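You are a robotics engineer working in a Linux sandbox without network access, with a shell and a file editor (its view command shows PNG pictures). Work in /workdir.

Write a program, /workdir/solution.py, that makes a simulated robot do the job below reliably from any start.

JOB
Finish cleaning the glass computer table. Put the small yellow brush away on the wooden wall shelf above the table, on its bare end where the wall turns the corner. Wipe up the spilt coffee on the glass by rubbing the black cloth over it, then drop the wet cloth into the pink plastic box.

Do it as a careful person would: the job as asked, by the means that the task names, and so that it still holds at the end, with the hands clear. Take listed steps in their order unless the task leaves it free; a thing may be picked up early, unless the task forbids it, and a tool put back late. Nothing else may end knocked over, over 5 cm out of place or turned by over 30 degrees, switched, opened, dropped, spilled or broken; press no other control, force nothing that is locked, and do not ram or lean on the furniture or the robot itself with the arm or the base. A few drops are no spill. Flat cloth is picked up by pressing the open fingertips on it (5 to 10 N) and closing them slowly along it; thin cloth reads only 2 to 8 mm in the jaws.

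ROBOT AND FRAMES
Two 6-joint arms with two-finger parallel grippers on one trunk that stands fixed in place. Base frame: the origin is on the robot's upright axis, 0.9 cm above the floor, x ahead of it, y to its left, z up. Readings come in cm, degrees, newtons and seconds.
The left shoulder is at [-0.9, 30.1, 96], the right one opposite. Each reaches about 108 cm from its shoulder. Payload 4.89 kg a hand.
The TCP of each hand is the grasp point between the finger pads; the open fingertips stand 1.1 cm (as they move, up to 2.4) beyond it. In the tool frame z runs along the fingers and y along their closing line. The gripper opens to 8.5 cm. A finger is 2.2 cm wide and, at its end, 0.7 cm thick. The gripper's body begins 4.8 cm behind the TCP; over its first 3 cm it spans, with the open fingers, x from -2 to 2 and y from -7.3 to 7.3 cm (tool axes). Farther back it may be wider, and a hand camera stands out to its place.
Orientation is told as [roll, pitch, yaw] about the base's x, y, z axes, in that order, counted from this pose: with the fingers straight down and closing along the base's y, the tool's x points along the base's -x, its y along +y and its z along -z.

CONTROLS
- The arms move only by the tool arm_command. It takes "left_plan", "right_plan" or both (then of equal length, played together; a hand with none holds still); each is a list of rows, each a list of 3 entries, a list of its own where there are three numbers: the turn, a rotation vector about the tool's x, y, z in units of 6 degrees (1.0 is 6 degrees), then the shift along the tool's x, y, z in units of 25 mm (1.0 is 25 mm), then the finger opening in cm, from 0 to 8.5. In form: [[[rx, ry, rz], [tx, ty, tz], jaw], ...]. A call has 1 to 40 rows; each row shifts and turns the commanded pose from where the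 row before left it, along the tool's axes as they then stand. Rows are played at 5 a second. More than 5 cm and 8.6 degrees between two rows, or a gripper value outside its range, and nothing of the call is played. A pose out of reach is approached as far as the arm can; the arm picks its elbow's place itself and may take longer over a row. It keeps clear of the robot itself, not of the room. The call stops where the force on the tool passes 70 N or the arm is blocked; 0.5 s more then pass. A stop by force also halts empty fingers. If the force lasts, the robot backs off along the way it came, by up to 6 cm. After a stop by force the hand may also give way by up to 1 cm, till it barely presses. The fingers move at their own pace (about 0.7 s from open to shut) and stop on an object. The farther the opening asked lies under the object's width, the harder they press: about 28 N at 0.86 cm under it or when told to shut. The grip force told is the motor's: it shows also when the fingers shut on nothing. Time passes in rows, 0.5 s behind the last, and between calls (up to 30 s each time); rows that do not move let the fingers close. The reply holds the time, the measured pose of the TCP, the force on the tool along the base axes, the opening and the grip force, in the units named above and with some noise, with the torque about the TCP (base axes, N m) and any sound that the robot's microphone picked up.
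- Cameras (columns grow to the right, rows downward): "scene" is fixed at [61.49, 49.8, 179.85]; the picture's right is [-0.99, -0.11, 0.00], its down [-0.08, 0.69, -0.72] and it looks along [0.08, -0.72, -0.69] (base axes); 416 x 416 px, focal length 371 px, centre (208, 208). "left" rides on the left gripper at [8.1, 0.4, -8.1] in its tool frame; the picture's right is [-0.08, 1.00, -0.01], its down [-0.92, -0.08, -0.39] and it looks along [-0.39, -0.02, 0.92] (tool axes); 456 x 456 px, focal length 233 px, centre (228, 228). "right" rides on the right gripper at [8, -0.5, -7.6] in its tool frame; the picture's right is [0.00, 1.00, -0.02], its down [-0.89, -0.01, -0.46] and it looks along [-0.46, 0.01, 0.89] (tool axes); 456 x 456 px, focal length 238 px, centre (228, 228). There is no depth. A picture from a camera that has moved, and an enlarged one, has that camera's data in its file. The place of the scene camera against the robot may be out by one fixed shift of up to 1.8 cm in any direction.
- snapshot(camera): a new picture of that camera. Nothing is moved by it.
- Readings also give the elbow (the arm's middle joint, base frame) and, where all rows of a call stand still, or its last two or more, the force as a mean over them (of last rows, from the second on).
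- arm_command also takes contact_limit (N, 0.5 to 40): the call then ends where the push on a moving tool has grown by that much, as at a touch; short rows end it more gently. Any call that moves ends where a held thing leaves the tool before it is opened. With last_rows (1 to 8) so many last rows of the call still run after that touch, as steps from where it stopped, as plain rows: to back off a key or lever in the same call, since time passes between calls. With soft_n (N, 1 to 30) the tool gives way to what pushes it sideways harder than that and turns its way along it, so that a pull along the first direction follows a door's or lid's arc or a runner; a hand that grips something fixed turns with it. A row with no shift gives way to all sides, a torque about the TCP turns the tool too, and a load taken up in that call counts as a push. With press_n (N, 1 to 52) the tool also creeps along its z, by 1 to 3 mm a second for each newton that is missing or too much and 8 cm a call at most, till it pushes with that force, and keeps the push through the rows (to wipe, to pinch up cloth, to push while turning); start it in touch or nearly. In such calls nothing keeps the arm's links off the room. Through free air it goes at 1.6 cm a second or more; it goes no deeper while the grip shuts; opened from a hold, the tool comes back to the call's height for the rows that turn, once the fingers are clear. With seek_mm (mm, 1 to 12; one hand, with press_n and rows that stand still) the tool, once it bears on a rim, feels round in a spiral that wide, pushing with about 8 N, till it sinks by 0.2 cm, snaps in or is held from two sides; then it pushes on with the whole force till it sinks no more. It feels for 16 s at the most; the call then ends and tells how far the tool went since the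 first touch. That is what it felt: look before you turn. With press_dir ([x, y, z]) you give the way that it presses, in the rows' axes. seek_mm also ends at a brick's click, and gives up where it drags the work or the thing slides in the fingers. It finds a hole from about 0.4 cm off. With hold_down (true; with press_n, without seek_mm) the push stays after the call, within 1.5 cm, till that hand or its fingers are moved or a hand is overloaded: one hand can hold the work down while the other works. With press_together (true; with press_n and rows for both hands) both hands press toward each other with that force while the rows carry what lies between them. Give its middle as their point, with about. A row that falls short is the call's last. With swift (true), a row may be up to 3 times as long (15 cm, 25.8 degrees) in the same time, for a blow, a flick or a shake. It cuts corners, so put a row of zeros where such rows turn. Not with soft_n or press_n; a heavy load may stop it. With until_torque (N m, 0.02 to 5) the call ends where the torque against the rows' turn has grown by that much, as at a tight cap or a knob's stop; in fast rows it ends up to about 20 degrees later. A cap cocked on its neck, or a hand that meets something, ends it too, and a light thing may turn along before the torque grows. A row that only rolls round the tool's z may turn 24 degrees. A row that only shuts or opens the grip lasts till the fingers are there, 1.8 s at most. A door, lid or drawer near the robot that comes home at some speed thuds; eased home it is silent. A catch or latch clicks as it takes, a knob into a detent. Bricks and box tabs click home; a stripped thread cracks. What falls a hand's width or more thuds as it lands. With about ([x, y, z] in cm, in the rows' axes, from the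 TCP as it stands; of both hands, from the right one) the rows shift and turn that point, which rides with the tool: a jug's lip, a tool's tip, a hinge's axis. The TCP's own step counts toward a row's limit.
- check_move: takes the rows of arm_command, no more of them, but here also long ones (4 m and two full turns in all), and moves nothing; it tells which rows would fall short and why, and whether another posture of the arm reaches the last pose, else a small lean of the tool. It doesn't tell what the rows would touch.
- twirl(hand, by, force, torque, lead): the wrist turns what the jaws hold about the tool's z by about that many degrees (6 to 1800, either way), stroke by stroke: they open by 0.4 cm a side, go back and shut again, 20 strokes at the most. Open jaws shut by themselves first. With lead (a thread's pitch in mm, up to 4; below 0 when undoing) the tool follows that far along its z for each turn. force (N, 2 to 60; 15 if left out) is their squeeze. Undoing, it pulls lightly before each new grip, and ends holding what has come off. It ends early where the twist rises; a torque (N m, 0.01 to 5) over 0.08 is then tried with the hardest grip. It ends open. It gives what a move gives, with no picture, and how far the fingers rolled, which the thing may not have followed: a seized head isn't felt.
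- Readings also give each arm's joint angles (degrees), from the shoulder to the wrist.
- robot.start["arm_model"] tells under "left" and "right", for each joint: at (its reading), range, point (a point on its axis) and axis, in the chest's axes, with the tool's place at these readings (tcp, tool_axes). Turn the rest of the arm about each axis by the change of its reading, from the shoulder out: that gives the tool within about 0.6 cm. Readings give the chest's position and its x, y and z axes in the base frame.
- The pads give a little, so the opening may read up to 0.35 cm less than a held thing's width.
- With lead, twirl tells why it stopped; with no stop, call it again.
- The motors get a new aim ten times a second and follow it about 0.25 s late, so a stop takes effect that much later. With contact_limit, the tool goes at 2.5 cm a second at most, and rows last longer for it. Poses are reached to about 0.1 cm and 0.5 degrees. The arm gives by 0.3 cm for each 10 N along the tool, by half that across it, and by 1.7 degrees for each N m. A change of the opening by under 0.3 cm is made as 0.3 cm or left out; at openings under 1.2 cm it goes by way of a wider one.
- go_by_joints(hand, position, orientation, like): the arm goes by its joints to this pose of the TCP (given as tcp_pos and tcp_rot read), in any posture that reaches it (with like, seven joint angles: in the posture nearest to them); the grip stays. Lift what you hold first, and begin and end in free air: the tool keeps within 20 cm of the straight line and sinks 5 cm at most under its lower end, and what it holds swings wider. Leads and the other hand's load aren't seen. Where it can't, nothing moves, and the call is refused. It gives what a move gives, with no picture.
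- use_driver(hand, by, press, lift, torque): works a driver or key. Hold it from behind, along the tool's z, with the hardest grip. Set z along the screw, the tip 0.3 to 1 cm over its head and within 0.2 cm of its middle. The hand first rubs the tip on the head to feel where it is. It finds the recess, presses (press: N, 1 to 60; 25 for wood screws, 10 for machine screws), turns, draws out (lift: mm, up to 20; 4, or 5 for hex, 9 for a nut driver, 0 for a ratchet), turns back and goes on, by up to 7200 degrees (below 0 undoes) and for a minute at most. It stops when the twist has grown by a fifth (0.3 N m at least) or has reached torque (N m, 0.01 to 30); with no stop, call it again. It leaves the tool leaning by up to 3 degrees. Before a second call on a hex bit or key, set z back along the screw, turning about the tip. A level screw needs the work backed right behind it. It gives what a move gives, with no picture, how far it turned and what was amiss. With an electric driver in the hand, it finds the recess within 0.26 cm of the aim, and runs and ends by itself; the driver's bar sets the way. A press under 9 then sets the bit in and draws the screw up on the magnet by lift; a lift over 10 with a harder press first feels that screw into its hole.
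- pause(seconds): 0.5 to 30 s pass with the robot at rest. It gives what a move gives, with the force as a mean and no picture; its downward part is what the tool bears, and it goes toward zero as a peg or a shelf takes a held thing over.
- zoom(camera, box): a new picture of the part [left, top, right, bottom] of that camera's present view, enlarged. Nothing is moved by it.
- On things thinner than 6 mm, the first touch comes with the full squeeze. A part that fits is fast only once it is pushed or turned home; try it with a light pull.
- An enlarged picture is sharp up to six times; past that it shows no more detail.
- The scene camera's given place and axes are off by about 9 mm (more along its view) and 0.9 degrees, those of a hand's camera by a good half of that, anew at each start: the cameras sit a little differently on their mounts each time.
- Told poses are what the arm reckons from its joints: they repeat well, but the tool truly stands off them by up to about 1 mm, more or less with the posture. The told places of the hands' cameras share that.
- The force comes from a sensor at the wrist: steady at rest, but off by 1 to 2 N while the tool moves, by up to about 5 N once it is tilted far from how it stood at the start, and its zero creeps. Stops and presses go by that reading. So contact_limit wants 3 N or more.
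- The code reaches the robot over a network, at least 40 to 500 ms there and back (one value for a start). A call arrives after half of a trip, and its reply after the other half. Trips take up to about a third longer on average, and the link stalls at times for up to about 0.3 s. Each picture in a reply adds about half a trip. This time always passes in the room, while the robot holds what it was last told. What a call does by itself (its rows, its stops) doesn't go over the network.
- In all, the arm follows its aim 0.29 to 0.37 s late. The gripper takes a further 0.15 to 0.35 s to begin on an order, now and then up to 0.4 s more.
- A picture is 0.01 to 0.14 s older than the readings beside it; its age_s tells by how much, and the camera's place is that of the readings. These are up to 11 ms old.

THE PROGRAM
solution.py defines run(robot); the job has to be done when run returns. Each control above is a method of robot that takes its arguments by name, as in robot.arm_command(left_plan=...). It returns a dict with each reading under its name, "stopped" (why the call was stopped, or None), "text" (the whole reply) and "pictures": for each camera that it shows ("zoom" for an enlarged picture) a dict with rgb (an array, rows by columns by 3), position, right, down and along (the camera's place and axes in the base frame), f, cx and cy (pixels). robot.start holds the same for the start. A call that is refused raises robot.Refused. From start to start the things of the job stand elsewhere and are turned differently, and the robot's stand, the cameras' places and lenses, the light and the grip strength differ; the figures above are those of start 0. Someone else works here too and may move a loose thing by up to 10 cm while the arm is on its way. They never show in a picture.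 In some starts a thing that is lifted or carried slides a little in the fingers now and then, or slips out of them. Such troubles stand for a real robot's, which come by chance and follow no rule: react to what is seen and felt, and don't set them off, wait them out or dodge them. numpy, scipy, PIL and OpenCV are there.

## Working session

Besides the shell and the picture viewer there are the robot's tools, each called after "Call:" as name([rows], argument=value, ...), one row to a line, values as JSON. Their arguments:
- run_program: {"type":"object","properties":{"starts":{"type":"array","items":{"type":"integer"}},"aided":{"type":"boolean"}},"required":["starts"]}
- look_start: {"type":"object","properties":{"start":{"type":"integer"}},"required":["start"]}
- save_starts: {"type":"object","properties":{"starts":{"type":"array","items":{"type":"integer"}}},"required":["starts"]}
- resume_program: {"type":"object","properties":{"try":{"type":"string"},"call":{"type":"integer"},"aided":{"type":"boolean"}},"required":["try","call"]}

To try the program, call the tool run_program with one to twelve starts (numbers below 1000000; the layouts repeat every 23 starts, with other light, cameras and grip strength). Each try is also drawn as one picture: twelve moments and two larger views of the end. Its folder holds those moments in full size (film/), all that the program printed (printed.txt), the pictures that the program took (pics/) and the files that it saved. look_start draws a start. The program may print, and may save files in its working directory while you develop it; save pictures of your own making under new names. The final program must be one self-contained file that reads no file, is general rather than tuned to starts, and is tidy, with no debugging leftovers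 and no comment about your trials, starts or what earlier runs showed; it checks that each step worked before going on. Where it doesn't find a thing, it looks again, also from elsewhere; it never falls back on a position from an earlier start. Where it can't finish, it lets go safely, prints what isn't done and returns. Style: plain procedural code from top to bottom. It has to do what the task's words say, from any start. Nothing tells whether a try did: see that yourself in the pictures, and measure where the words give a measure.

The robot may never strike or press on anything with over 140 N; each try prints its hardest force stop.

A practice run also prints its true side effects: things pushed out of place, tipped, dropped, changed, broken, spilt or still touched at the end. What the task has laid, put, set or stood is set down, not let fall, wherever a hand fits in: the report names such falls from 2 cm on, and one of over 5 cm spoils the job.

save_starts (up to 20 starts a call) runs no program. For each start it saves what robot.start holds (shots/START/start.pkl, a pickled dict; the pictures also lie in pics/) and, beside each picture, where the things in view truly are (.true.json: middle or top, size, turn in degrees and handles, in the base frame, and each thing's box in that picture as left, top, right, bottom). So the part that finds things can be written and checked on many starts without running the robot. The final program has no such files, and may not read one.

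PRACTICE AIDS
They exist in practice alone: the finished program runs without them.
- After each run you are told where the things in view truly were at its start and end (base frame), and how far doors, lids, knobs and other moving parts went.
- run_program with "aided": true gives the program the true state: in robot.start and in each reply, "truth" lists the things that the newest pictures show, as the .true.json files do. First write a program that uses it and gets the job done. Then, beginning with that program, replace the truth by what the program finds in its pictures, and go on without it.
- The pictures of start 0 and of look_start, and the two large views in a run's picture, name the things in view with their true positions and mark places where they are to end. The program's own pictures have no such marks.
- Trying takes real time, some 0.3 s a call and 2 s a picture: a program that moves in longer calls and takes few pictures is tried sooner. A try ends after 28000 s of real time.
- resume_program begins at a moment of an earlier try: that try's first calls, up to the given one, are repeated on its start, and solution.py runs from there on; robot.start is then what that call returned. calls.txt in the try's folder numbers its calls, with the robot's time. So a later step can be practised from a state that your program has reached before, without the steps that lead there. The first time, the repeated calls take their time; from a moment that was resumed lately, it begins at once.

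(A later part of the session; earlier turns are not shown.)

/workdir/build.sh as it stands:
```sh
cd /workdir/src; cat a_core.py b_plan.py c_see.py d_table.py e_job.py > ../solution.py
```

```bash
cd /workdir && cat src/c_see.py
```

```text
# ---------------------------------------------------------------- pictures

def tint(picture, camera):
    """Add per pixel the redness, yellowness and brightness, as logs against the grey room."""
    light = np.log(cv2.GaussianBlur(np.asarray(picture['rgb'], np.float32), (0, 0), 0.9) + 4)
    tone = np.dstack([light[..., 0] - light[..., 1], light[..., 1] - light[..., 2], light[..., 1]])
    if camera not in S['grey']:
        S['grey'][camera] = np.median(tone[tone[..., 2] >= np.median(tone[..., 2])], axis=0)
    tone -= S['grey'][camera]
    greyish = (np.abs(tone[..., :2]).max(-1) < 0.2) & (tone[..., 2] > -0.45)
    if greyish.mean() > 0.1:
        tone[..., :2] -= np.median(tone[greyish], axis=0)[:2]
    return {'tone': tone, 'camera': camera, 'eye': np.array(picture['position'], float),
            'axes': np.column_stack([picture['right'], picture['down'], picture['along']]),
            'f': picture['f'], 'centre': np.array([picture['cx'], picture['cy']]) - 0.5}


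def snapshot(camera):
    return tint(call('snapshot', camera=camera)['pictures'][camera], camera)


def close_up(camera, points):
    """An enlarged picture that takes in these points."""
    whole = snapshot(camera)
    pixels, full = project(whole, points), len(whole['tone'])
    low, high = pixels.min(0), pixels.max(0)
    size = int(np.clip((high - low).max(), full / 6, full))
    u, v = np.clip((low + high - size) / 2, 0, full - size).astype(int).tolist()
    return tint(call('zoom', camera=camera, box=[u, v, u + size, v + size])['pictures']['zoom'], camera)


def project(view, points):
    p = (points - view['eye']) @ view['axes']
    return view['centre'] + view['f'] * p[..., :2] / np.maximum(p[..., 2:], 0.1)


def rays(view, pixels):
    flat = (pixels - view['centre']) / view['f']
    return unit(flat @ view['axes'][:, :2].T + view['axes'][:, 2])


def on_level(view, pixels, height):
    ray = rays(view, pixels)
    return view['eye'] + ray * (height - view['eye'][2]) / np.minimum(ray[..., 2:], -0.05)


def crossing(eyes, points):
    """The place nearest to all lines from these eyes through these points."""
    across = [np.eye(3) - np.outer(d, d) for d in unit(np.array(points) - eyes)]
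    return np.linalg.solve(sum(across), sum(a @ eye for a, eye in zip(across, eyes)))


def disc(radius):
    return cv2.getStructuringElement(cv2.MORPH_ELLIPSE, (2 * int(radius) + 1,) * 2)


def blobs(mask, least, opening=0):
    """Masks of the connected parts with at least so many pixels, largest first."""
    mask = cv2.morphologyEx(mask.astype(np.uint8), cv2.MORPH_OPEN, disc(opening))
    _, labels, stats, _ = cv2.connectedComponentsWithStats(mask)
    return [labels == i for i in np.argsort(-stats[:, 4]) if i and stats[i, 4] >= least]


def outline(mask):
    found = cv2.findContours(mask.astype(np.uint8), cv2.RETR_EXTERNAL, cv2.CHAIN_APPROX_NONE)[0]
    return max(found, key=len)[:, 0].astype(float)


def corners_of(block, shape):
    return block[:3] + (shape * block[4:]) @ turn(block[3]).T


def covered(view, corners):
    """The mask of a body with these corners in a view."""
    hull = cv2.convexHull(np.clip(project(view, corners), -9999, 9999).astype(np.int32))
    return cv2.fillConvexPoly(np.zeros(view['tone'].shape[:2], np.uint8), hull, 1) > 0


def fit_block(outlines, guess, doubt, shape):
    """Fit x, y, bottom, heading, length, width and height of a block to its outlines.

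    Each outline may be shifted a little as a whole, as the cameras' data are not exact.
    Also gives how far the outlines' shapes are off, in cm.
    """
    ways = heading(np.arange(0, 360, 10.0))[:, :2].T

    def misfit(block):
        corners = corners_of(block, shape)
        shapes, shifts = [], []
        for view, pixels in outlines:
            scale = (guess[:3] - view['eye']) @ view['axes'][:, 2] / view['f']
            error = scale * ((project(view, corners) @ ways).max(0) - (pixels @ ways).max(0))
            shift = 2 * ways @ error / len(error)
            shapes.append(error - shift @ ways)
            shifts.append(shift * (0.5 if view['camera'] == 'scene' else 1.6))
        return np.concatenate(shapes + shifts + [(block - guess) / doubt])

    fit = least_squares(misfit, guess, loss='soft_l1')
    return fit.x, np.sqrt(np.mean(fit.fun[:ways.shape[1] * len(outlines)] ** 2))


# ---------------------------------------------------------------- finding the shelf and the box

def wood(view):
    red, yellow, bright = view['tone'].transpose(2, 0, 1)
    return blobs((red > 0.11) & (yellow > 0.07) & (yellow > 0.3 * red) & (yellow < 3 * red) & (bright > -1.45), 900, 2)


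def shelf_ends(view):
    """Square ends of wooden boards in a view, best first, as (block, outline).

    One view doesn't tell the distance, so the block is scaled to a usual shelf's depth.
    """
    ends = []
    for blob in wood(view):
        pixels = outline(blob)
        cut = (pixels.min(1) < 2) | (pixels.max(1) > len(blob) - 3)
        edge = on_level(view, pixels, view['eye'][2] - 1) - view['eye']
        slopes = bearing(np.roll(edge, 9, 0) - np.roll(edge, -9, 0))[~cut]
        main = max(np.arange(90.0), key=lambda a: np.sum(np.abs(wrap(4 * (slopes - a))) < 14))
        for angle in main + np.arange(0, 360, 90):
            p = edge @ turn(angle)
            start = p[:, 0].min()
            depth = np.ptp(p[p[:, 0] < start + 0.13, 1])
            near = p[:, 0] < start + depth / 2
            if cut[near].any() or np.ptp(p[:, 0]) < 0.6 * depth or depth < 0.15:
                continue
            low, high = p[near, 1].min(), p[near, 1].max()
            off = np.min([p[near, 0] - start, p[near, 1] - low, high - p[near, 1]], axis=0).mean() / depth
            if off < 0.055:
                middle = view['eye'] + turn(angle) @ [start + depth / 4, (low + high) / 2, -1] * SHELF_SIZE[1] / depth
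                ends.append((near.sum() / (off + 0.02), np.r_[middle - UP, angle, SHELF_SIZE], pixels[near]))
    return [end[1:] for end in sorted(ends, key=lambda end: -end[0])]


def pink(view):
    red, yellow, _ = view['tone'].transpose(2, 0, 1)
    return (red > 0.3) & (yellow < 0.3 * red)


def pink_outline(view):
    parts = blobs(pink(view), 60, 1)
    if not parts or parts[0].sum() < 250:
        return None
    main = outline(parts[0])
    pixels = np.vstack([outline(part) for part in parts])
    pixels = pixels[np.linalg.norm(pixels - main.mean(0), axis=1) < 1.2 * np.ptp(main, axis=0).max()]
    return pixels if 1 < pixels.min() and pixels.max() < len(parts[0]) - 2 else None
```

```bash
cd /workdir && cat src/d_table.py
```

```text
def fit_shelf(height=None):
    """Set the room frame from the shelf's outlines, and from its height once that was felt."""
    guess, doubt = S['board'].copy(), np.array([30, 30, 30, 10, 3, 0.7, 0.3])
    if height is not None:
        guess[2], doubt[[2, 6]] = height - guess[6], 0.05
    block, _ = fit_block(S['board outlines'], guess, doubt, CUBE)
    corner = block[:3] + turn(block[3]) @ (block[4:] * [-0.5, 0.5, 1])
    S.update(corner=corner * [1, 1, 0], yaw=block[3], depth=block[5], shelf=corner[2])


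def find_room(views):
    """Find the box and the shelf's bare end, each in two views at least; True if both were found."""
    tubs = [(view, pixels) for view in views if (pixels := pink_outline(view)) is not None]
    if len(tubs) < 2:
        return False
    box = crossing([view['eye'] for view, _ in tubs], [on_level(view, pixels.mean(0), 0) for view, pixels in tubs])
    ends = [(view, pixels, block) for view in views for block, pixels in shelf_ends(view)
            if np.all((box - block[:3]) @ turn(block[3]) * [1, 1, -1] > 5)]
    groups = [[b for b in ends if np.linalg.norm((a[2] - b[2])[:3]) < 14 and abs(wrap(a[2][3] - b[2][3])) < 10]
              for a in ends]
    agreed = max(groups, key=len, default=[])
    if len(agreed) < 2:
        return False
    S.update({'board': agreed[0][2], 'board outlines': [end[:2] for end in agreed]})
    fit_shelf()
    S['box'] = fit_block(tubs, np.r_[box - 5 * UP, S['yaw'], BOX_SIZE], np.array([30, 30, 30, 30, 1, 0.7, 0.7]), TUB)[0]
    S['table'] = S['box'][2]
    return True


def find_box(view):
    """The box from one view, standing on the table; None unless it shows whole."""
    pixels = pink_outline(view)
    if pixels is None:
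        return None
    middle = on_level(view, pixels.mean(0), S['table'] + S['box'][6] / 2)
    guess = np.r_[middle[:2], S['table'], S['box'][3:]]
    box, off = fit_block([(view, pixels)], guess, np.array([30, 30, 0.1, 10, 0.3, 0.3, 0.3]), TUB)
    return box if off < 0.55 else None


def follow_box(view):
    """Shift and turn the box to where it covers most pink; dark things in front of it don't count."""
    worth = np.where(pink(view), 1.0, np.where(view['tone'][..., 2] > -0.7, -1.0, -0.05))
    if pink(view).mean() > 0.01:
        for step in (4, 4, 4, 2, 2, 1, 1, 0.5):
            boxes = [S['box'] + step * np.array([x, y, 0, 2 * angle, 0, 0, 0])
                     for x, y, angle in itertools.product((0, -1, 1), repeat=3)]
            S['box'] = max(boxes, key=lambda box: worth[covered(view, corners_of(box, TUB))].sum())


def cloth_in_box(view):
    """Whether something dark shows through the box's mouth, and none of it hangs over the rim."""
    rim = corners_of(S['box'], TUB[TUB[:, 2] > 0])
    inner, outer = (covered(view, rim.mean(0) + share * (rim - rim.mean(0))) for share in (0.85, 1.25))
    red, _, bright = view['tone'].transpose(2, 0, 1)
    walls = inner & pink(view)
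    if walls.sum() < 0.2 * inner.sum() or not walls.any():
        return False
    dark = (bright + red < np.percentile((bright + red)[walls], 75) - 0.75) & outer
    parts = [part for part in blobs(dark, 0.03 * inner.sum(), 2) if (part & inner).sum() > 0.03 * inner.sum()]
    note('inbox', view['camera'], [int(100 * (part & inner).sum() / inner.sum()) for part in parts])
    edge = outer & ~(cv2.erode(outer.astype(np.uint8), disc(2)) > 0)
    return any(not (part & edge).any() for part in parts)


# ---------------------------------------------------------------- finding things on the table

def grid():
    x, y = np.meshgrid(np.arange(-8, 56, CELL), np.arange(-14, 52, CELL), indexing='ij')
    return from_room(np.dstack([x, y, np.full_like(x, S['table'])]))


def table_view(camera):
    box = S['box'][:3] + (CUBE * (S['box'][4:] + 4)) @ turn(S['box'][3]).T
    return close_up(camera, np.vstack([grid()[16:-16:8, 16::8].reshape(-1, 3), box]))


def top_view(view):
    """Redness, yellowness and brightness over the table's grid."""
    pixels = project(view, grid()).astype(np.float32)
    return cv2.remap(view['tone'], pixels[..., 0], pixels[..., 1], cv2.INTER_LINEAR).transpose(2, 0, 1)


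def behind(eye, points, balls, radii):
    """Which of the points these balls hide from an eye."""
    reach = np.linalg.norm(balls - eye, axis=1)
    seen = reach > radii + 1
    cone = np.sqrt(1 - (radii[seen] / reach[seen]) ** 2)
    return (unit(points - eye) @ unit(balls[seen] - eye).T > cone).any(-1)


def behind_arms(view, points):
    shapes = [arm_shape(hand, pose(hand)[None], S['jaw'][hand]) for hand in HANDS]
    return np.any([behind(view['eye'], points, balls[0], radii + 0.7) for balls, radii, _ in shapes], axis=0)


def widened(mask, by):
    return cv2.dilate(mask.astype(np.uint8), disc(by / CELL)) > 0


def find_brush(view, level='table'):
    """The middle and heading of the handle, a thin yellow bar, if it lies on the table or the shelf."""
    red, yellow, bright = view['tone'].transpose(2, 0, 1)
    hue = (yellow + 0.25 * np.minimum(bright, 0) > 0.2) & (np.abs(red) < 0.5 * yellow)
    thin = disc(np.clip(1.2 * view['f'] / (view['eye'][2] - S[level]), 4, 30))
    weight = 1.0 if level == 'table' else 0.4  # on wood it stands out more by brightness than by colour
    ridge = cv2.morphologyEx(weight * (yellow - np.abs(red)) + 0.4 * bright, cv2.MORPH_TOPHAT, thin)
    best, least = None, 6.0
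    for blob in [blob for limit in (-1, 0.12, 0.22, 0.35) for blob in blobs(hue & (ridge > limit), 50, 1)[:8]]:
        points = on_level(view, np.argwhere(blob)[:, ::-1], S[level] + 0.6)
        spread, directions = np.linalg.eigh(np.cov(points[:, :2].T))
        angle = bearing(directions[:, 1])
        along = (points - points.mean(0)) @ heading(angle)
        middle = points.mean(0) + heading(angle) * (along.min() + along.max()) / 2 - 0.6 * UP
        odd = abs(np.ptp(along) - HANDLE[0]) + 3 * abs(np.sqrt(12 * spread[0]) - HANDLE[1])
        odd += 25 * max(0.27 - ridge[blob].mean(), 0) / weight
        x, y, _ = to_room(middle)
        if level == 'shelf':
            placed = 2 < x < S['depth'] + 3 and -S['depth'] < y < -2
        else:
            placed = -5 < x < 60 and -15 < y < 54 and not behind_shelf(view, middle, 3)
        if odd < least and placed:
            best, least = np.r_[middle, angle], odd
    return best


def find_spill(view):
    """The points of the puddle: a round patch of brown."""
    red, yellow, _ = top_view(view)
    for blob in blobs((red > 0.1) & (yellow > 0.15), 12 / CELL ** 2, 3):
        x, y, _ = to_room(grid()[blob].mean(0))
        if x > 0 and y < to_room(S['box'][:3])[1] and len(outline(blob)) ** 2 / 16 < blob.sum() < 200 / CELL ** 2:
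            if not behind_shelf(view, grid()[blob].mean(0)):
                return grid()[blob]
    return None


def behind_shelf(view, points, margin=1):
    p = to_room(on_level(view, project(view, points), S['shelf']))
    return (view['eye'][2] > S['shelf']) & (p[..., 0] > -margin) & (p[..., 1] < margin)


def dark_patches(view):
    """Where the table looks black; on its dark frame, where it is darker still."""
    _, yellow, bright = (cv2.blur(layer, (3, 3)) for layer in top_view(view))
    seen = ~behind_arms(view, grid())
    frame = bright[S['frame'] & seen & (bright < -0.4)]
    limit = np.where(S['frame'], min(np.median(frame) - 0.35, -1.0) if len(frame) else -1.2, -0.88)
    return (bright < limit) & (yellow < 0.17) & seen


def find_cloth(view):
    """The points of the cloth: a wide dark patch that is none of the other things."""
    dark = dark_patches(view) & ~S['clutter']
    patches = blobs(cv2.morphologyEx(dark.astype(np.uint8), cv2.MORPH_CLOSE, disc(2)), 22 / CELL ** 2, 1.8 / CELL)
    patches = [grid()[patch] for patch in patches]
    apart = [np.linalg.norm(patch.mean(0) - S['cloth'].mean(0)) for patch in patches]
    scores = [min(len(patch) * CELL ** 2, 170) ** 0.5 - far / 3 for patch, far in zip(patches, apart)]
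    return patches[int(np.argmax(scores))] if patches else None


def wiping_middle():
    return S['spill'].mean(0) + 7 * heading(S['yaw'] + 90)


def brownness(view):
    red, yellow, bright = top_view(view)
    near = np.all(np.abs((grid() - wiping_middle()) @ turn(S['yaw']))[..., :2] < WIPING_ROOM, axis=-1)
    brown = red + yellow - np.median((red + yellow)[near & (bright >= np.median(bright[near]))])
    return np.where(near & (bright > -1.1 - brown / 2) & (yellow > 0.3 * red), brown, 0).astype(np.float32)


def find_coffee(view):
    """The points where the glass is browner than what shows through it."""
    wet = brownness(view) > S['plain'][view['camera']] + 0.1
    wet &= ~behind_arms(view, grid()) & ~behind_shelf(view, grid(), 2)
    return grid()[sum(blobs(wet, 0.25 / CELL ** 2), np.zeros(wet.shape)) > 0]


def holds_cloth(hand):
    """Whether the hand's camera sees dark under the fingertips; less will do if the jaws feel something."""
    view, q, width = snapshot(hand), pose(hand), S['now'][hand + '_grip_width']
    sides = np.outer(np.linspace(-1.5, 1.5, 7), tool_axes(q)[0, :, 1])
    points = np.vstack([q[:3] + sides - depth * UP for depth in (1.5, 2.5, 3.5)])
    u, v = np.clip(project(view, points), 0, len(view['tone']) - 1).astype(int).T
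    dark = np.mean(view['tone'][v, u, 2] < -0.9)
    if (dark < 0.65 or width < 0.1) and width < 2: note('holds', dark, width)
    return width < 2 and dark > (0.25 if width > 0.05 else 0.85)


def lookout(hand, short):
    """A pose above the arm's work, so far short of the table's middle, that shows the table."""
    middle = from_room([20, 20, S['table']])
    out = (middle - SHOULDER[hand]) * [1, 1, 0]
    return gaze(hand, unit(out) * np.clip(np.linalg.norm(out) - short, 27, 102 - short), S['table'] + 76, middle)


def search(finder):
    """Look for a thing on the table from one place after another; None if it shows nowhere."""
    for hand in sorted(HANDS, key=lambda hand: pose(hand)[2]):
        go_home(hand)
    for camera, short in (('left', 0), ('right', 0), ('left', 38), ('right', 38), ('scene', 0)):
        if short:
            travel(camera, lookout(camera, short))
        found = finder(table_view(camera))
        if short:
            go_home(camera)
        if found is not None:
            return found
    return None


def free_spots(angle, half_length, margin):
    """Places on the bare table where a thing of this heading and length has room."""
    p = to_room(grid())
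    free = (p[..., 0] > S['edge']) & (p[..., 0] < to_room(S['spill'])[:, 0].max() + 8) & ~S['clutter']
    free &= (p[..., 1] > to_room(S['spill'])[:, 1].max()) & (p[..., 1] < to_room(S['box'][:3])[1])
    free &= distances(grid())[1] > 2
    room = cv2.distanceTransform(free.astype(np.uint8), cv2.DIST_L2, 3) * CELL
    steps = np.outer(np.linspace(-half_length, half_length, 7) / CELL, heading(angle - S['yaw'])[:2]).astype(int)
    room = np.min([np.roll(room, step, (0, 1)) for step in steps], axis=0)
    return grid()[::8, ::8][room[::8, ::8] > margin]
```

```bash
cd /workdir && cat src/e_job.py src/x_inject.py ed.py
```

```text
# ---------------------------------------------------------------- looking round

def survey_room():
    """Turn the hand cameras to where the fixed camera shows wood and pink, and find shelf and box."""
    views = {camera: tint(picture, camera) for camera, picture in S['robot'].start['pictures'].items()}
    for hand in HANDS:
        S['lens'][hand] = (views[hand]['eye'] - pose(hand)[:3]) @ tool_axes(pose(hand))[0]
    scene, board, box = views['scene'], np.array([70.0, 0, 115]), np.array([90.0, 0, 80])
    if boards := wood(scene):
        edge = on_level(scene, outline(boards[0]), board[2])
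        board = edge[np.argmin(np.linalg.norm(edge[:, :2], axis=1))]
    if (pixels := pink_outline(scene)) is not None:
        box = on_level(scene, pixels.mean(0), box[2])
    targets = {'left': (board + box) / 2, 'right': 0.8 * board + 0.2 * box}
    out = {hand: (pose(hand)[:3] - SHOULDER[hand]) * [1, 1, 0] for hand in HANDS}
    out = {hand: unit(v) * min(np.linalg.norm(v), 42) for hand, v in out.items()}
    for pan in (0, -25, 25, -55, 55):
        move_hands({hand: [gaze(hand, out[hand], 168, turn(pan) @ targets[hand])] for hand in HANDS})
        if find_room([snapshot('right'), snapshot('left'), scene]):
            return True
    return False


def survey_table():
    """From the hands' lookouts, find the spill, the table's height and near edge, and the cloth."""
    S['home'] = {hand: lookout(hand, 55) for hand in HANDS}
    move_hands({hand: [S['home'][hand]] for hand in HANDS})
    views = [table_view(hand) for hand in HANDS]
    spills = [find_spill(view) for view in views]
    if all(spill is not None for spill in spills):
        height = crossing([view['eye'] for view in views], [spill.mean(0) for spill in spills])[2]
        if abs(height - S['table']) < 8:
            S['table'] = 0.7 * height + 0.3 * S['table']
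    return read_table(views)


def read_table(views):
    """Note what lies on the table in the lookouts' pictures; False if the spill is found nowhere."""
    spills = [spill for view in views if (spill := find_spill(view)) is not None] or [search(find_spill)]
    if spills[0] is None:
        return False
    S['spill'] = spills[0] - spills[0].mean(0) + np.mean([spill.mean(0) for spill in spills], axis=0)
    boxes = [box for view in views if (box := find_box(view)) is not None]
    S['box'] = np.mean(boxes, axis=0) if boxes else S['box']

    p, middle = to_room(grid()), to_room(S['spill'].mean(0))
    brightness = np.max([top_view(view)[2] for view in views], axis=0)
    frame = np.median(brightness[:, np.abs(p[0, :, 1] - middle[1] - 10) < 15], axis=1) < -0.4
    S['edge'] = p[np.argmax(frame | (p[:, 0, 0] > middle[0] - 8)), 0, 0]

    S.setdefault('cloth', S['spill'])
    S['clutter'] = (p[..., 0] < S['edge']) | (p[..., 1] < middle[1] - 10)
    S['frame'] = widened(brightness < -0.4, 1.5) & (p[..., 0] < S['edge'] + 9)
    cloths = [cloth for view in views if (cloth := find_cloth(view)) is not None]
    S['cloth'] = min(cloths, key=lambda cloth: np.linalg.norm(cloth.mean(0) - S['cloth'].mean(0)), default=S['cloth'])
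    away = np.linalg.norm(grid() - S['cloth'].mean(0), axis=-1) > 11
    S['frame'] = widened(brightness < -0.4, 1.5) & away & (np.linalg.norm(p - middle, axis=-1) > 9)
    S['clutter'] |= widened(np.any([dark_patches(view) for view in views], axis=0), 2) & away & (p[..., 0] > middle[0] + 10)
    covered_up = np.linalg.norm(grid() - S['spill'].mean(0), axis=-1) < np.ptp(S['spill'], axis=0).max() / 2 + 2
    for view in views:
        brown = np.where(covered_up, 0, brownness(view))
        beside = np.percentile(brown[brown.any(1)], 75, axis=0)  # floor and wall run along the table
        brown = np.where(covered_up | ~away, beside, brown)
        S['plain'][view['camera']] = cv2.dilate(np.maximum(cv2.blur(brown, (3, 3)), 0), disc(2))
    return True


# ---------------------------------------------------------------- the brush

def setting_down(hand, places, lean):
    """The best pose in which a hand that leans so lays the brush at one of the (spot, heading, cost)."""
    poses = [make_pose(hand, spot, angle, lean, angle) for spot, angle, _ in places]
    return cheapest(poses, [place[2] for place in places] + strain(hand, [[q, raised(q, 4), standoff(q, 3)] for q in poses], BRUSH_JAW))


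def shelf_places():
    """Places near the middle of the bare end where the whole brush lies on the board."""
    half = S['depth'] / 2
    return [(from_room([half - x, y - half, S['shelf']]), S['yaw'] + angle, (x + y) / 4)
            for x, y, angle in itertools.product((0, 3), (0, 2.5, 5), range(0, 360, 15))
            if np.all([x, y] + 9 * np.abs(heading(angle)[:2]) < half - 2)]


def passing_places(taker):
    """Free places on the table where this hand could take the brush."""
    places = [(spot, angle) for angle in S['yaw'] + np.arange(0, 360, 30) for spot in free_spots(angle, 7, 3.5)
              if np.any(np.abs((S['cloth'][::7] - spot) @ turn(angle))[:, :2] > [9, 4], axis=1).all()]
    grips = [[make_pose(taker, spot + 2 * unit((spot - SHOULDER[taker]) * [1, 1, 0]), angle + flip, 15, angle + flip)]
             for spot, angle in places for flip in (0, 180)]
    costs = strain(taker, grips, BRUSH_JAW).reshape(-1, 2).min(1) if places else []
    return sorted([(spot, angle, cost + np.linalg.norm(spot - S['spill'].mean(0)) / 6)
                   for (spot, angle), cost in zip(places, costs)], key=lambda place: place[2])[:60]


def brush_grip(hand, brush, places, like=None):
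    """The best pose for taking the brush so that it can be laid level at one of the places, and its cost."""
    laying = {lean: setting_down(hand, places, lean)[1] for lean in range(-35, 36, 5)}
    poses, costs = [], []
    for along, angle in itertools.product((0, -1.5, 1.5, -3, 3), (brush[3], brush[3] + 180)):
        point = brush[:3] + along * heading(brush[3])
        on_cloth = np.all(np.abs((S['cloth'] - point) @ turn(angle)) < [2, BRUSH_JAW / 2 + 1.2, 9], axis=1).any()
        poses += [make_pose(hand, point, angle, lean, angle) for lean in laying]
        costs += [along ** 2 / 5 + 2 * on_cloth + cost / 2 for cost in laying.values()]
    if like is not None:  # keep to the grip that the hand is set for
        costs += np.linalg.norm((poses - like)[:, 3:], axis=1) / 15
    return cheapest(poses, costs + strain(hand, [[q, standoff(q, 10)] for q in poses], BRUSH_JAW))


def level_of(point):
    return 'shelf' if point[2] > (S['shelf'] + S['table']) / 2 else 'table'


def take_brush(hand, brush, places):
    """Hover, look again, feel for the surface and grip. Gives the fingertips' height over it, or None."""
    S['jaw'][hand], level = BRUSH_JAW, level_of(brush)
    grip = brush_grip(hand, brush, places)[0]
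    for back in (10, 14, 7, 17, 10):
        if grip is None or not (travel(hand, standoff(grip, back)) or travel(hand, standoff(grip, 10))):
            return None
        brush, aimed = find_brush(snapshot(hand), level), grip
        if brush is not None:
            grip = brush_grip(hand, brush, places, aimed)[0]
            if grip is not None and np.linalg.norm((grip - aimed)[:3]) < 3.5 and abs(grip[5] - aimed[5]) < 12:
                break
        note('re-aim', brush)
    else:
        return None
    if move(hand, [raised(grip, 4)]) or not touch(hand, raised(grip, -1), 4):
        return None
    felt = pose(hand)[2] - finger_drop(grip, BRUSH_JAW)
    move(hand, [np.r_[grip[:2], pose(hand)[2] + 0.2, grip[3:]]])  # the fingers reach farther as they shut
    set_jaw(hand, [2.5, 1.5, 0, 0, 0])
    note('grip', felt - S[level], pose(hand)[2] - felt, S['now'][hand + '_grip_width'], S['now'][hand + '_force'][2])
    if not holds_brush(hand):
        let_go(hand, BRUSH_JAW)
        return None
    if level == 'table':
        S['table'] = S['box'][2] = felt
    return pose(hand)[2] - felt


def finger_drop(q, jaw):
    """How far the lowest edge of the fingers lies under a pose's point."""
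    lean = np.radians(np.linalg.norm(q[3:5]))
    return 1.1 * np.sin(lean) - 1.3 * (jaw / 8.5) ** 2 * np.cos(lean)


def holds_brush(hand):
    return 0.5 < S['now'][hand + '_grip_width'] < 3


def let_go(hand, jaw):
    set_jaw(hand, [min(2, jaw), jaw, jaw])
    move(hand, [raised(pose(hand), 2), standoff(pose(hand), 6)])


def lay_brush(hand, goal, over):
    """Carry the brush to a pose and set it down by touch; True if it was still held then."""
    arrived = travel(hand, standoff(goal, 3), True, then=[raised(goal, 4)])
    note('carried', arrived, S['now']['stopped'], S['now'][hand + '_grip_width'])
    if not (arrived and holds_brush(hand) and touch(hand, goal, 7) and holds_brush(hand)):
        return False
    height = pose(hand)[2] - over
    note('laid', height - S[level_of(goal)])
    if abs(height - S['shelf']) < 3:
        fit_shelf(height)
    let_go(hand, BRUSH_JAW)
    return True


def brush_on_shelf():
    """Look for the brush on the shelf from above, with the nearer hand and else the fixed camera."""
    middle = from_room([S['depth'] / 2, -S['depth'] / 2, S['shelf']])
    hand = min(HANDS, key=lambda hand: np.linalg.norm(middle - SHOULDER[hand]))
    travel(hand, gaze(hand, 33 * unit((middle - SHOULDER[hand]) * [1, 1, 0]), S['shelf'] + 44, middle))
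    for camera in (hand, 'scene'):
        brush = find_brush(close_up(camera, middle + CUBE * [40, 40, 0]), 'shelf')
        if brush is not None:
            note('on shelf', camera, to_room(brush[:3]))
            return brush
    return None


def on_bare_end(brush):
    half = S['depth'] / 2
    return level_of(brush) == 'shelf' and np.abs(to_room(brush[:3])[:2] - [half, -half]).max() < half - 4


def brush_plan(brush, misses):
    """The cost, the hand and the places for the next move: to the shelf, or to within the other hand's reach."""
    shelf = shelf_places()
    plans = [(brush_grip(hand, brush, shelf)[1] + 5 * misses.count(hand), hand, shelf) for hand in HANDS]
    giver = max(HANDS, key=lambda hand: setting_down(hand, shelf, 15)[1])
    if min(plan[0] for plan in plans) > 7 and level_of(brush) == 'table' and (places := passing_places(OTHER[giver])):
        plans.append((brush_grip(giver, brush, places)[1] + 5 * misses.count(giver) + 4, giver, places))
    note('plan', to_room(brush[:3])[:2], [round(float(p[0]), 1) for p in plans])
    return min(plans, key=lambda plan: plan[0])


def put_brush_away():
    """Take the brush wherever it lies till it is seen where it was set down on the shelf."""
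    misses = []
    for _ in range(9):
        brush = search(find_brush)
        if brush is None and (brush := brush_on_shelf()) is None:
            return False
        cost, hand, places = brush_plan(brush, misses)
        if not np.isfinite(cost):
            return on_bare_end(brush)
        over = take_brush(hand, brush, places)
        if over is None:
            misses.append(hand)
            continue
        misses, taken = [], pose(hand)
        goal = setting_down(hand, places, taken[3:5] @ heading(taken[5])[:2])[0]
        if goal is not None and lay_brush(hand, goal, over):
            if level_of(goal) == 'shelf' and (brush := brush_on_shelf()) is not None and on_bare_end(brush):
                return True
        elif holds_brush(hand) and not lay_brush(hand, taken, over) and holds_brush(hand):
            return False
    return False


# ---------------------------------------------------------------- the cloth

def cloth_pinch(hand, spot):
    """The best pose for pinching cloth at a spot, with both fingertips level, and its cost."""
    ahead = bearing(spot - SHOULDER[hand])
    poses = [make_pose(hand, spot, ahead + angle, lean, ahead + angle)
             for angle in range(-45, 46, 15) for lean in range(0, 36, 5)]
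    liking = [abs(np.linalg.norm(q[3:5]) - 25) / 8 for q in poses]
    return cheapest(poses, liking + strain(hand, [[q, raised(q, 4), standoff(q, 7), standoff(q, 14)] for q in poses], CLOTH_JAW))


def take_cloth(hand):
    """Hover, look again, press the open fingertips on the cloth, close them and lift; True if it came."""
    S['jaw'][hand] = CLOTH_JAW
    for _ in range(4):
        aimed = S['cloth'].mean(0)
        pinch = cloth_pinch(hand, aimed)[0]
        if pinch is None or not travel(hand, standoff(pinch, 14)):
            return False
        cloth = find_cloth(snapshot(hand))
        if cloth is None:
            return False
        S['cloth'] = cloth
        note('cloth', (cloth.mean(0) - aimed)[:2], round(len(cloth) / 16))
        if np.linalg.norm(cloth.mean(0) - aimed) < 3:
            break
    pinch = cloth_pinch(hand, S['cloth'].mean(0))[0]
    if pinch is None or move(hand, [raised(pinch, 3)]) or not touch(hand, pinch, 4):
        return False
    set_jaw(hand, [CLOTH_JAW, CLOTH_JAW, CLOTH_JAW - 1, 2.5, 0], press_n=6)
    note('pinch', S['now'][hand + '_grip_width'])
    move(hand, [raised(pinch, 4), standoff(pinch, 10)], step=3)
    return holds_cloth(hand)


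def lay_cloth(hand):
    """Lay the held cloth on the bare table, if possible where the other hand can take it."""
    spots = free_spots(0, 0, 7)[::3]
    costs = [cloth_pinch(hand, spot)[1] + min(cloth_pinch(OTHER[hand], spot)[1], 30)
             + np.linalg.norm(spot - spots.mean(0)) / 3 for spot in spots]
    spot = cheapest(spots, costs)[0] if len(spots) else None
    goal = cloth_pinch(hand, S['cloth'].mean(0) if spot is None else spot)[0]
    if goal is not None and travel(hand, standoff(goal, 10), True, then=[raised(goal, 3)]):
        touch(hand, goal, 4)
        let_go(hand, CLOTH_JAW + 1)
        S['cloth'] = goal[None, :3]


def fetch_cloth(hand):
    """Get the cloth from the table into a hand, passed on by the other one if need be."""
    for _ in range(5):
        cloth = search(find_cloth)
        if cloth is None:
            return False
        S['cloth'] = cloth
        if cloth_pinch(hand, cloth.mean(0))[0] is not None:
            if take_cloth(hand):
                return True
        elif take_cloth(OTHER[hand]):
            lay_cloth(OTHER[hand])
    return False


def stroking(hand, coffee, one_way):
    """The best patch of strokes over the main part of the coffee, and its cost.

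    A patch is its middle pose and the half changes of the pose along and across the strokes.
    One-way strokes lead out from under the shelf and end well past the coffee.
    """
    outward = 90 + np.clip(4 * (to_room(coffee)[:, 0].mean() - to_room(S['spill'])[:, 0].mean()), -20, 30)
    best = None, np.inf
    for radius, past, skimping in ((7, 3, 0), (7, 1.5, 2), (3.5, 1, 8)):
        near = np.linalg.norm(coffee[::3, None] - coffee, axis=-1) < radius
        part = coffee[near[np.argmax(near.sum(1))]]
        for angle, detour in ((0, 0), (30, 1.5), (-30, 3), (60, 6), (-60, 7)):
            axes = turn(S['yaw'] + outward + angle)
            low, high = (part @ axes).min(0), (part @ axes).max(0) + [(7 - past) * one_way, 0, 0]
            middle = axes @ (low + high) / 2 + 0.3 * UP
            sides = (np.maximum((high - low)[:2] / 2, [2 + past, past]) + [past, -0.5])[:, None] * axes.T[:2]
            dislike = skimping + detour + 3 * max(S['edge'] + 8 - to_room(middle + SQUARE @ sides)[:, 0].min(), 0)
            if dislike < best[1]:
                patch, cost = posed_patch(hand, middle, sides)
                best = min(best, (patch, dislike + cost), key=lambda plan: plan[1])
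    return best


def posed_patch(hand, middle, sides):
    """The best way to hold the hand over a rectangle of the table, as a patch, and its cost."""
    ahead, patches, costs = bearing(middle - SHOULDER[hand]), [], []
    for toward, lean, roll in itertools.product(range(-90, 61, 15), range(15, 56, 5), (0, 45, -45, 90, -90)):
        q = make_pose(hand, middle, ahead + toward, lean, ahead + toward + roll)
        for swing in ([0, 0], [1.5, 0], [1.5, 1.5]):  # degrees of lean for each cm, which spares the arm the way
            patches.append((q, np.c_[sides, np.diag(swing) @ sides]))
            costs.append(swing[0] + abs(roll) / 60)
    poses = [np.vstack([q + SQUARE @ spans, standoff(q, 3) + SQUARE @ spans]) for q, spans in patches]
    return cheapest(patches, costs + strain(hand, poses, 0))


def hidden(hand, poses, area):
    """For each pose, which points of an area the arm and its cloth hide from the other hand's camera."""
    other = pose(OTHER[hand])
    eye = other[:3] + tool_axes(other)[0] @ S['lens'][OTHER[hand]]
    balls, radii, _ = arm_shape(hand, poses, 0)
    return np.array([behind(eye, area, np.vstack([b, q[:3] - 4 * UP]), np.r_[radii + 1, 6]) for b, q in zip(balls, poses)])


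def out_of_sight(hand, area):
    """A pose over the table from which arm and cloth hide least of an area."""
    spots = from_room([[S['edge'] + x, y, S['table'] + z] for x in range(7, 28, 5) for y in range(-10, 36, 5) for z in (14, 22)])
    now = pose(hand)
    poses = np.array([np.r_[spot, now[3:5] * share, now[5]] for spot in spots for share in (1, 0.5, 0)])
    crowding = np.maximum(LOAD_RADIUS + 2 - np.min(distances(poses[:, :3]), axis=0), 0)
    straying = np.linalg.norm(poses[:, :3] - wiping_middle(), axis=1) / 8
    return cheapest(poses, 40 * hidden(hand, poses, area).mean(1) + crowding + straying + strain(hand, poses[:, None], 0) / 2)[0]


def coffee_left(hand, area):
    """Hold the cloth aside and look with the other hand, till coffee shows or the whole area was seen."""
    for _ in range(3):
        aside = out_of_sight(hand, area)
        if aside is not None:
            travel(hand, aside, True)
        coffee = find_coffee(close_up(OTHER[hand], wiping_middle() + SQUARE * WIPING_ROOM @ turn(S['yaw']).T[:2]))
        area = area[hidden(hand, pose(hand)[None], area)[0]]
        if len(coffee) or len(area) < 10:
            break
        note('unseen', len(area), to_room(pose(hand)[:3]))
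    return coffee


def land(hand, q, first):
    """Lower the cloth on the glass at a pose; gives the force reading to wipe with, or None."""
    if first:
        arrived = travel(hand, standoff(q, 3), True, then=[raised(q, 2)])
    else:
        arrived = not move(hand, [standoff(pose(hand), 3), standoff(q, 3), raised(q, 2)])
    if not arrived:
        return None
    push = WIPE_FORCE + np.clip(S['now'][hand + '_force'][2], -4, 4)
    return float(push) if touch(hand, raised(q, 1.5), 4) else None


def press_along(hand, way, step, push):
    """Move over the glass with a light, even push; returns why it stopped early, or None."""
    now = pose(hand)
    down = (-UP @ tool_axes(now)[0]).tolist()
    return move(hand, [raised(q, now[2] - q[2]) for q in way], step, press_n=push, press_dir=down)


def sweep(hand, middle, sides):
    """Draw the cloth over a patch lane by lane, always the same way."""
    lanes = np.linspace(-1, 1, 2 + int(np.linalg.norm(sides[1, :3]) / 1.7))
    for lane in lanes:
        push = land(hand, middle + [-1, lane] @ sides, lane == lanes[0])
        if push is None or press_along(hand, [middle + [1, lane] @ sides], 2.5, push):
            return note('sweep stopped', S['now']['stopped'])


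def rub(hand, middle, sides):
    """Rub the cloth to and fro over a patch."""
    push = land(hand, middle - sides[0], True)
    strokes = [middle + [(-1) ** i, -np.sin(i / 2)] @ sides for i in range(27)]
    for i in range(0, len(strokes), 9):
        if push is None or press_along(hand, strokes[i:i + 9], 4.7, push):
            return note('rub stopped', S['now']['stopped'])


def wipe(hand):
    """Wipe and look in turn till no coffee shows. Gives whether it is gone, and the hand that wiped last."""
    coffee, holding, areas = S['spill'], False, []
    glass = grid()[::4, ::4]
    touched = np.zeros(glass.shape[:2], bool)
    for _ in range(20):
        inward = to_room(coffee)[:, 1].mean() < to_room(S['spill'])[:, 1].mean() + 1
        one_way = len(areas) < 2 or (len(areas) % 2 == 0 and inward and areas[-1] > 5)
        patch, cost = stroking(hand, coffee, one_way)
        if patch is None and stroking(OTHER[hand], coffee, one_way)[0] is not None:
            if holding:
                lay_cloth(hand)
            hand, holding = OTHER[hand], False
            continue
        if patch is None or not (holding or fetch_cloth(hand)):
            break
        middle, sides = patch
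        if one_way:
            sweep(hand, middle, sides)
        else:
            rub(hand, middle, sides)
        apart = np.abs((glass - middle[:3]) @ unit(sides[:, :3]).T) - np.linalg.norm(sides[:, :3], axis=1)
        touched |= apart.max(-1) < 2.5
        left = coffee_left(hand, glass[touched])
        holding = holds_cloth(hand)
        note('rub', hand[0] + 'RS'[int(one_way)], 'c%.0f' % cost, round(len(left) / 16, 1), to_room(left.mean(0))[:2].round().astype(int) if len(left) else '')
        if holding:
            coffee = left
            areas.append(len(left) * CELL ** 2)
            if areas[-1] == 0 or (len(areas) > 4 and max(areas[-4:]) < 2):  # a speck that stays is under the glass
                return True, hand
    return False, hand


def over_box(hand):
    """The best pose for letting the cloth go in the box's mouth, and its cost."""
    box, poses, costs = S['box'], [], []
    ahead = bearing(box[:3] - SHOULDER[hand])
    axis = ahead + wrap(2 * (box[3] - ahead)) / 2
    for short, height, toward, lean, twist in itertools.product(
            (1, 2.5, 4), (-4, -2, 1, 4), range(-30, 31, 15), range(0, 61, 5), (0, -25, 25, -60, 60)):
        poses.append(make_pose(hand, box[:3] - short * heading(axis) + (box[6] + height) * UP, ahead + toward, lean, axis + twist))
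        costs.append(short ** 2 / 4 + height / 2 + abs(twist) / 20)
    return cheapest(poses, costs + strain(hand, [[q, raised(q, 10)] for q in poses], 3) / 2)


def drop_cloth(hand):
    """Hover over the box, look again, lower the cloth into it, let go and rise."""
    goal = over_box(hand)[0]
    for _ in range(4):
        if goal is None or not travel(hand, raised(goal, 13), True):
            return
        aimed = S['box']
        follow_box(snapshot(hand))
        note('box', S['box'][:4], (S['box'] - aimed)[[0, 1, 3]])
        steady = np.linalg.norm((S['box'] - aimed)[:2]) < 3.5
        if steady:
            S['box'] = (S['box'] + aimed) / 2
        goal = over_box(hand)[0]
        if steady and goal is not None and travel(hand, raised(goal, 13), then=[raised(goal, 8)]):
            move(hand, [goal], step=0.5, contact_limit=5)
            note('drop', np.hypot(*goal[3:5]), goal[2] - S['table'], S['now']['stopped'])
            set_jaw(hand, [2, 3.5, 3.5])
            move(hand, [raised(goal, 6), raised(standoff(goal, 6), 10)])
            return


def box_cloth(hand):
    """Bring the cloth to the box, from the hand or the table, till it is seen in it."""
    for _ in range(5):
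        holding = holds_cloth(hand)
        if over_box(hand)[1] > over_box(OTHER[hand])[1] + 15:
            if holding:
                lay_cloth(hand)
            hand, holding = OTHER[hand], False
        if not (holding or fetch_cloth(hand)):
            return False
        drop_cloth(hand)
        if not holds_cloth(hand):
            inside = cloth_in_box(snapshot(hand))
            go_home(hand)
            if inside:
                return True
            view, box = close_up('scene', corners_of(S['box'], 2 * CUBE)), S['box']
            follow_box(view)
            inside, S['box'] = cloth_in_box(view), box
            if inside:
                return True
    return False


def note(*a):
    print('%.0f' % S['now']['clock'], *[np.round(x, 1).tolist() if isinstance(x, np.ndarray) else round(float(x), 2) if isinstance(x, float) else x for x in a])


# ---------------------------------------------------------------- the job

def clear_hands():
    """Set down whatever is still held, and draw both hands back."""
    for hand in HANDS:
        if S['jaw'][hand] == 0 and S['now'][hand + '_grip_width'] > 0.05:
            lay_cloth(hand)
        go_home(hand)


def run(robot):
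    S.clear()
    S.update(robot=robot, now=robot.start, grey={}, lens={}, plain={}, jaw={hand: 8.5 for hand in HANDS})
    if not (survey_room() and survey_table()):
        print('Nothing is done: the shelf, the box or the spill was not found.')
        return
    if not put_brush_away():
        print('Not done: the brush was not seen on the bare end of the shelf.')
    clear_hands()
    read_table([table_view(hand) for hand in HANDS])
    dropping = {hand: over_box(hand)[1] for hand in HANDS}
    hand = min(HANDS, key=lambda hand: stroking(hand, S['spill'], True)[1] + min(dropping[hand], dropping[OTHER[hand]] + 15, 99))
    clean, hand = wipe(hand)
    if not clean:
        print('Not done: some coffee may be left on the glass.')
    if not box_cloth(hand):
        print('Not done: the cloth was not seen in the box.')
    clear_hands()


# ---- practice only: deliberate drops and wrong first estimates
import sys as _sys
_call,_run,_search,_coffee,_box=call,run,search,find_coffee,box_cloth
J={}
def _stack():
    f,n=_sys._getframe(),[]
    while f: n.append(f.f_code.co_name);f=f.f_back
    return n
def call(name,**a):
    if name=='arm_command':
        st=_stack();key=None
        if 'lay_brush' in st and 'travel' in st: key='brush'
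        elif 'press_along' in st: key='stroke'
        elif 'coffee_left' in st: key='aside'
        elif 'drop_cloth' in st and 'travel' in st: key='tobox'
        if J.get(key):
            share=J.pop(key);k=[k for k in a if k.endswith('_plan')][0]
            _call(name,**{**a,k:a[k][:max(1,int(share*len(a[k])))]})
            r=_call(name,**{k:[[STILL,STILL,j] for j in (2.5,2.5,2.5)]})
            if key=='stroke': _call(name,**{k:[[STILL,[0,0,-1.6],2.5]]})
            r=_call(name,**{k:[[STILL,STILL,0]]*2})
            note('INJECT',key,to_room(pose(k[:-5])[:3])-S['table']*UP)
            return {**r,'stopped':'left the tool'}
    return _call(name,**a)
def search(f):
    r=_search(f);d=J.pop(f.__name__,None)
    if r is not None and d is not None:
        r=r.copy();r[...,:3]+=turn(S['yaw'])@[*d,0];note('OFFSET',f.__name__,d)
    return r
def find_coffee(v):
    J['n']=J.get('n',0)+1
    return _coffee(v)[:0 if J['n']>=2 else None]
def box_cloth(h):
    if 'box' in J: S['box']=S['box']+np.r_[turn(S['yaw'])@[*J['box'],0],0,0,0,0]
    return _box(h)
def run(robot):
    g=np.random.default_rng(int(np.asarray(robot.start['pictures']['scene']['rgb']).sum()))
    off=lambda:(9*heading(g.uniform(0,360))[:2]).round().tolist()
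    J.update(brush=float(g.choice([.2,.35,.5,.65,.95])));J[str(g.choice(['stroke','aside']))]=.6
    if g.random()<.6: J['tobox']=round(g.uniform(.3,.9),2)
    else: J['box']=off()
    J[str(g.choice(['find_brush','find_cloth']))]=off()
    print(J);_run(robot)
def sub(f,a,b,cnt=1):
    s=open(f).read();assert a in s,(f,a);open(f,'w').write(s.replace(a,b,cnt))
def cut(f,a,b,new):
    s=open(f).read();i=s.index(a);j=s.index(b,i) if b else len(s);open(f,'w').write(s[:i]+new+s[j:])
A,B,C,D,E=['src/'+n+'.py' for n in ('a_core','b_plan','c_see','d_table','e_job')]
```

```bash
cd /workdir && sh build.sh && ls runs | tail -30 && ls runs/015_start9 runs/015_start9/film runs/015_start9/pics && cat runs/015_start9/printed.txt && cat mont.py
```

```text
012_start78
012_start83
012_start86
012_start87
012_start97
013_start114
013_start120
013_start92
013_start94
013_start96
013_start99
014_start116
014_start120
014_start123
014_start125
014_start129
014_start131
014_start133
014_start94
014_start96
014_start99
015_start1
015_start12
015_start123
015_start129
015_start17
015_start20
015_start3
015_start6
015_start9
runs/015_start9:
calls.txt
film
film.png
pics
printed.txt
solution.py

runs/015_start9/film:
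00_0s.png
01_16s.png
02_30s.png
03_40s.png
04_61s.png
05_72s.png
06_90s.png
07_103s.png
08_124s.png
09_140s.png
10_159s.png
11_186s.png

runs/015_start9/pics:
000_left.json
000_left.png
000_right.json
000_right.png
000_scene.json
000_scene.png
002_right.json
002_right.png
003_left.json
003_left.png
005_left.json
005_left.png
006_zoom.json
006_zoom.png
007_right.json
007_right.png
008_zoom.json
008_zoom.png
009_left.json
009_left.png
011_zoom.json
011_zoom.png
014_right.json
014_right.png
026_left.json
026_left.png
027_zoom.json
027_zoom.png
028_right.json
028_right.png
029_zoom.json
029_zoom.png
031_left.json
031_left.png
032_zoom.json
032_zoom.png
036_right.json
036_right.png
037_zoom.json
037_zoom.png
039_scene.json
039_scene.png
040_zoom.json
040_zoom.png
042_right.json
042_right.png
043_zoom.json
043_zoom.png
044_scene.json
044_scene.png
045_zoom.json
045_zoom.png
047_left.json
047_left.png
048_zoom.json
048_zoom.png
049_right.json
049_right.png
050_zoom.json
050_zoom.png
051_left.json
051_left.png
053_zoom.json
053_zoom.png
055_left.json
055_left.png
058_left.json
058_left.png
064_left.json
064_left.png
075_right.json
075_right.png
076_zoom.json
076_zoom.png
077_left.json
077_left.png
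080_left.json
080_left.png
081_zoom.json
081_zoom.png
083_left.json
083_left.png
090_left.json
090_left.png
108_right.json
108_right.png
109_zoom.json
109_zoom.png
110_left.json
110_left.png
111_left.json
111_left.png
116_left.json
116_left.png
117_left.json
117_left.png
120_scene.json
120_scene.png
121_zoom.json
121_zoom.png
122_left.json
122_left.png
123_left.json
123_left.png
124_zoom.json
124_zoom.png
126_left.json
126_left.png
129_left.json
129_left.png
130_zoom.json
130_zoom.png
132_left.json
132_left.png
139_left.json
139_left.png
141_left.json
141_left.png
147_left.json
147_left.png
148_left.json
148_left.png
{'brush': 0.5, 'stroke': 0.6, 'tobox': 0.69, 'find_cloth': [-7.0, 6.0]}
5 plan [24.7, 38.9] [inf, 2.0]
20 grip -0.32 0.25 1.22 -0.4
26 INJECT brush [13.6, 21.8, 37.3]
26 carried False None 0.0
Not done: the brush was not seen on the bare end of the shelf.
42 OFFSET find_cloth [-7.0, 6.0]
51 cloth [7.0, -5.4] 174
53 cloth [0.2, -0.2] 179
61 pinch 0.22
75 INJECT stroke [22.1, 10.9, 3.6]
75 sweep stopped None
78 holds 0.05 0.0
78 rub lS c3 65.0 [18, 7]
88 cloth [-0.0, 0.1] 71
96 pinch 0.29
129 rub lS c3 0.0 
136 INJECT tobox [32.4, 28.3, 20.9]
136 holds 0.1 0.0
136 inbox left []
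140 inbox scene []
140 holds 0.29 0.0
154 cloth [-0.1, 0.3] 27
166 pinch 0.61
171 box [101.4, 16.1, 75.5, 6.9] [1.0, -0.5, 5.0]
178 drop 25.0 7.87 None
182 inbox left [29]
import sys,glob,cv2
from util import grid
n=int(sys.argv[1]);sz=int(sys.argv[2]);ims=[]
for f in sys.argv[3:]:
    im=cv2.imread(f);im=cv2.resize(im,(sz,int(sz*im.shape[0]/im.shape[1])),interpolation=cv2.INTER_AREA)
    im=(255*(im/255.)**.7).astype('uint8')
    cv2.putText(im,f.split('/')[1][:16]+' '+f.split('/')[-1][:-4],(3,14),0,.45,(0,255,255));ims.append(im)
cv2.imwrite('pics/m.png',grid(ims,n))
```

View /workdir/runs/015_start9/film.png

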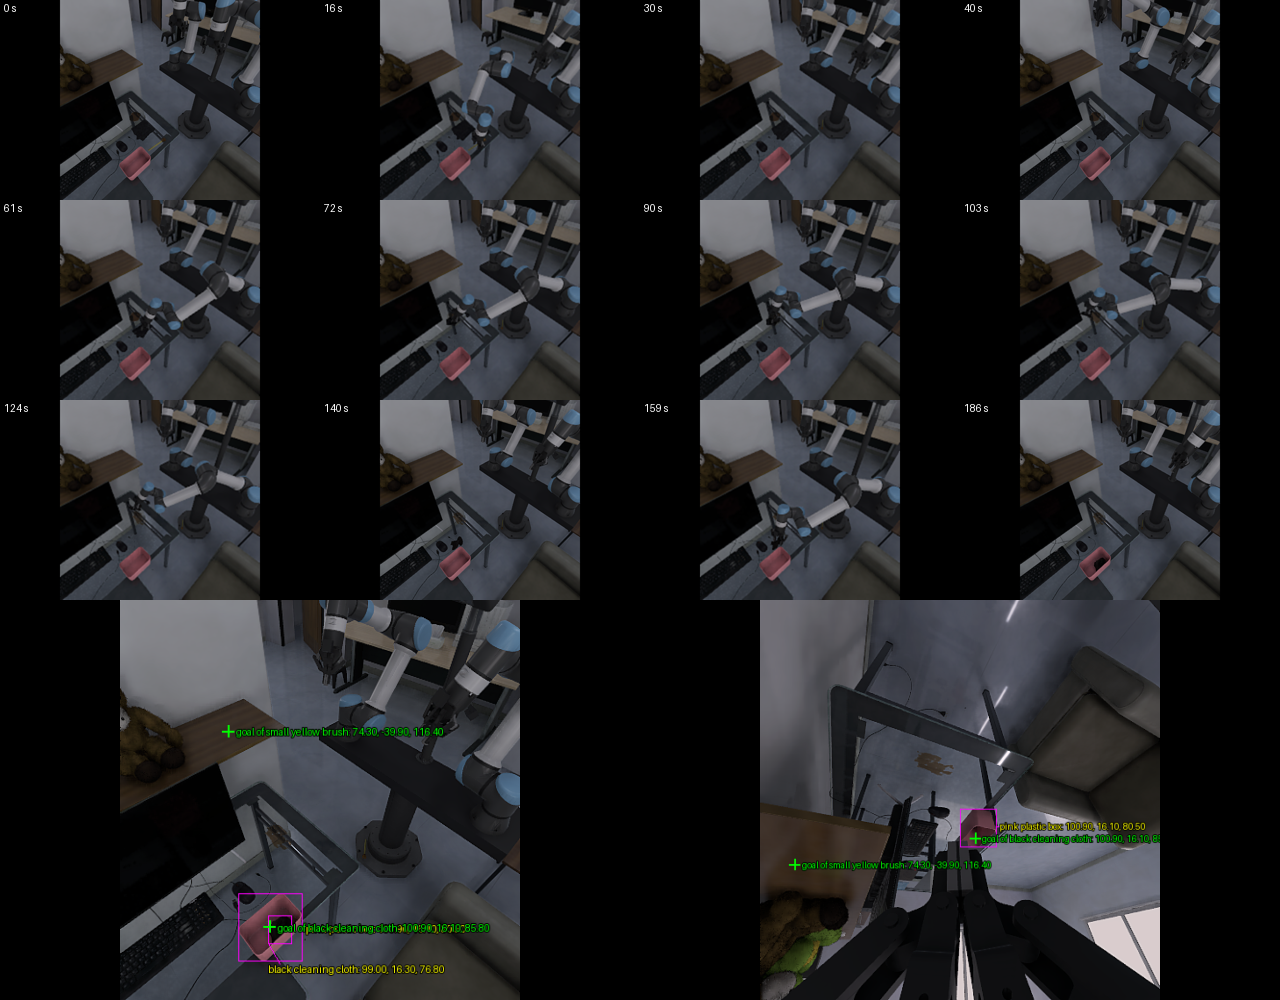

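```bash
cd /workdir && python3 mont.py 3 500 runs/015_start9/pics/{011_zoom,027_zoom,029_zoom,032_zoom,037_zoom,040_zoom}.png
```

```text
(no output)
```

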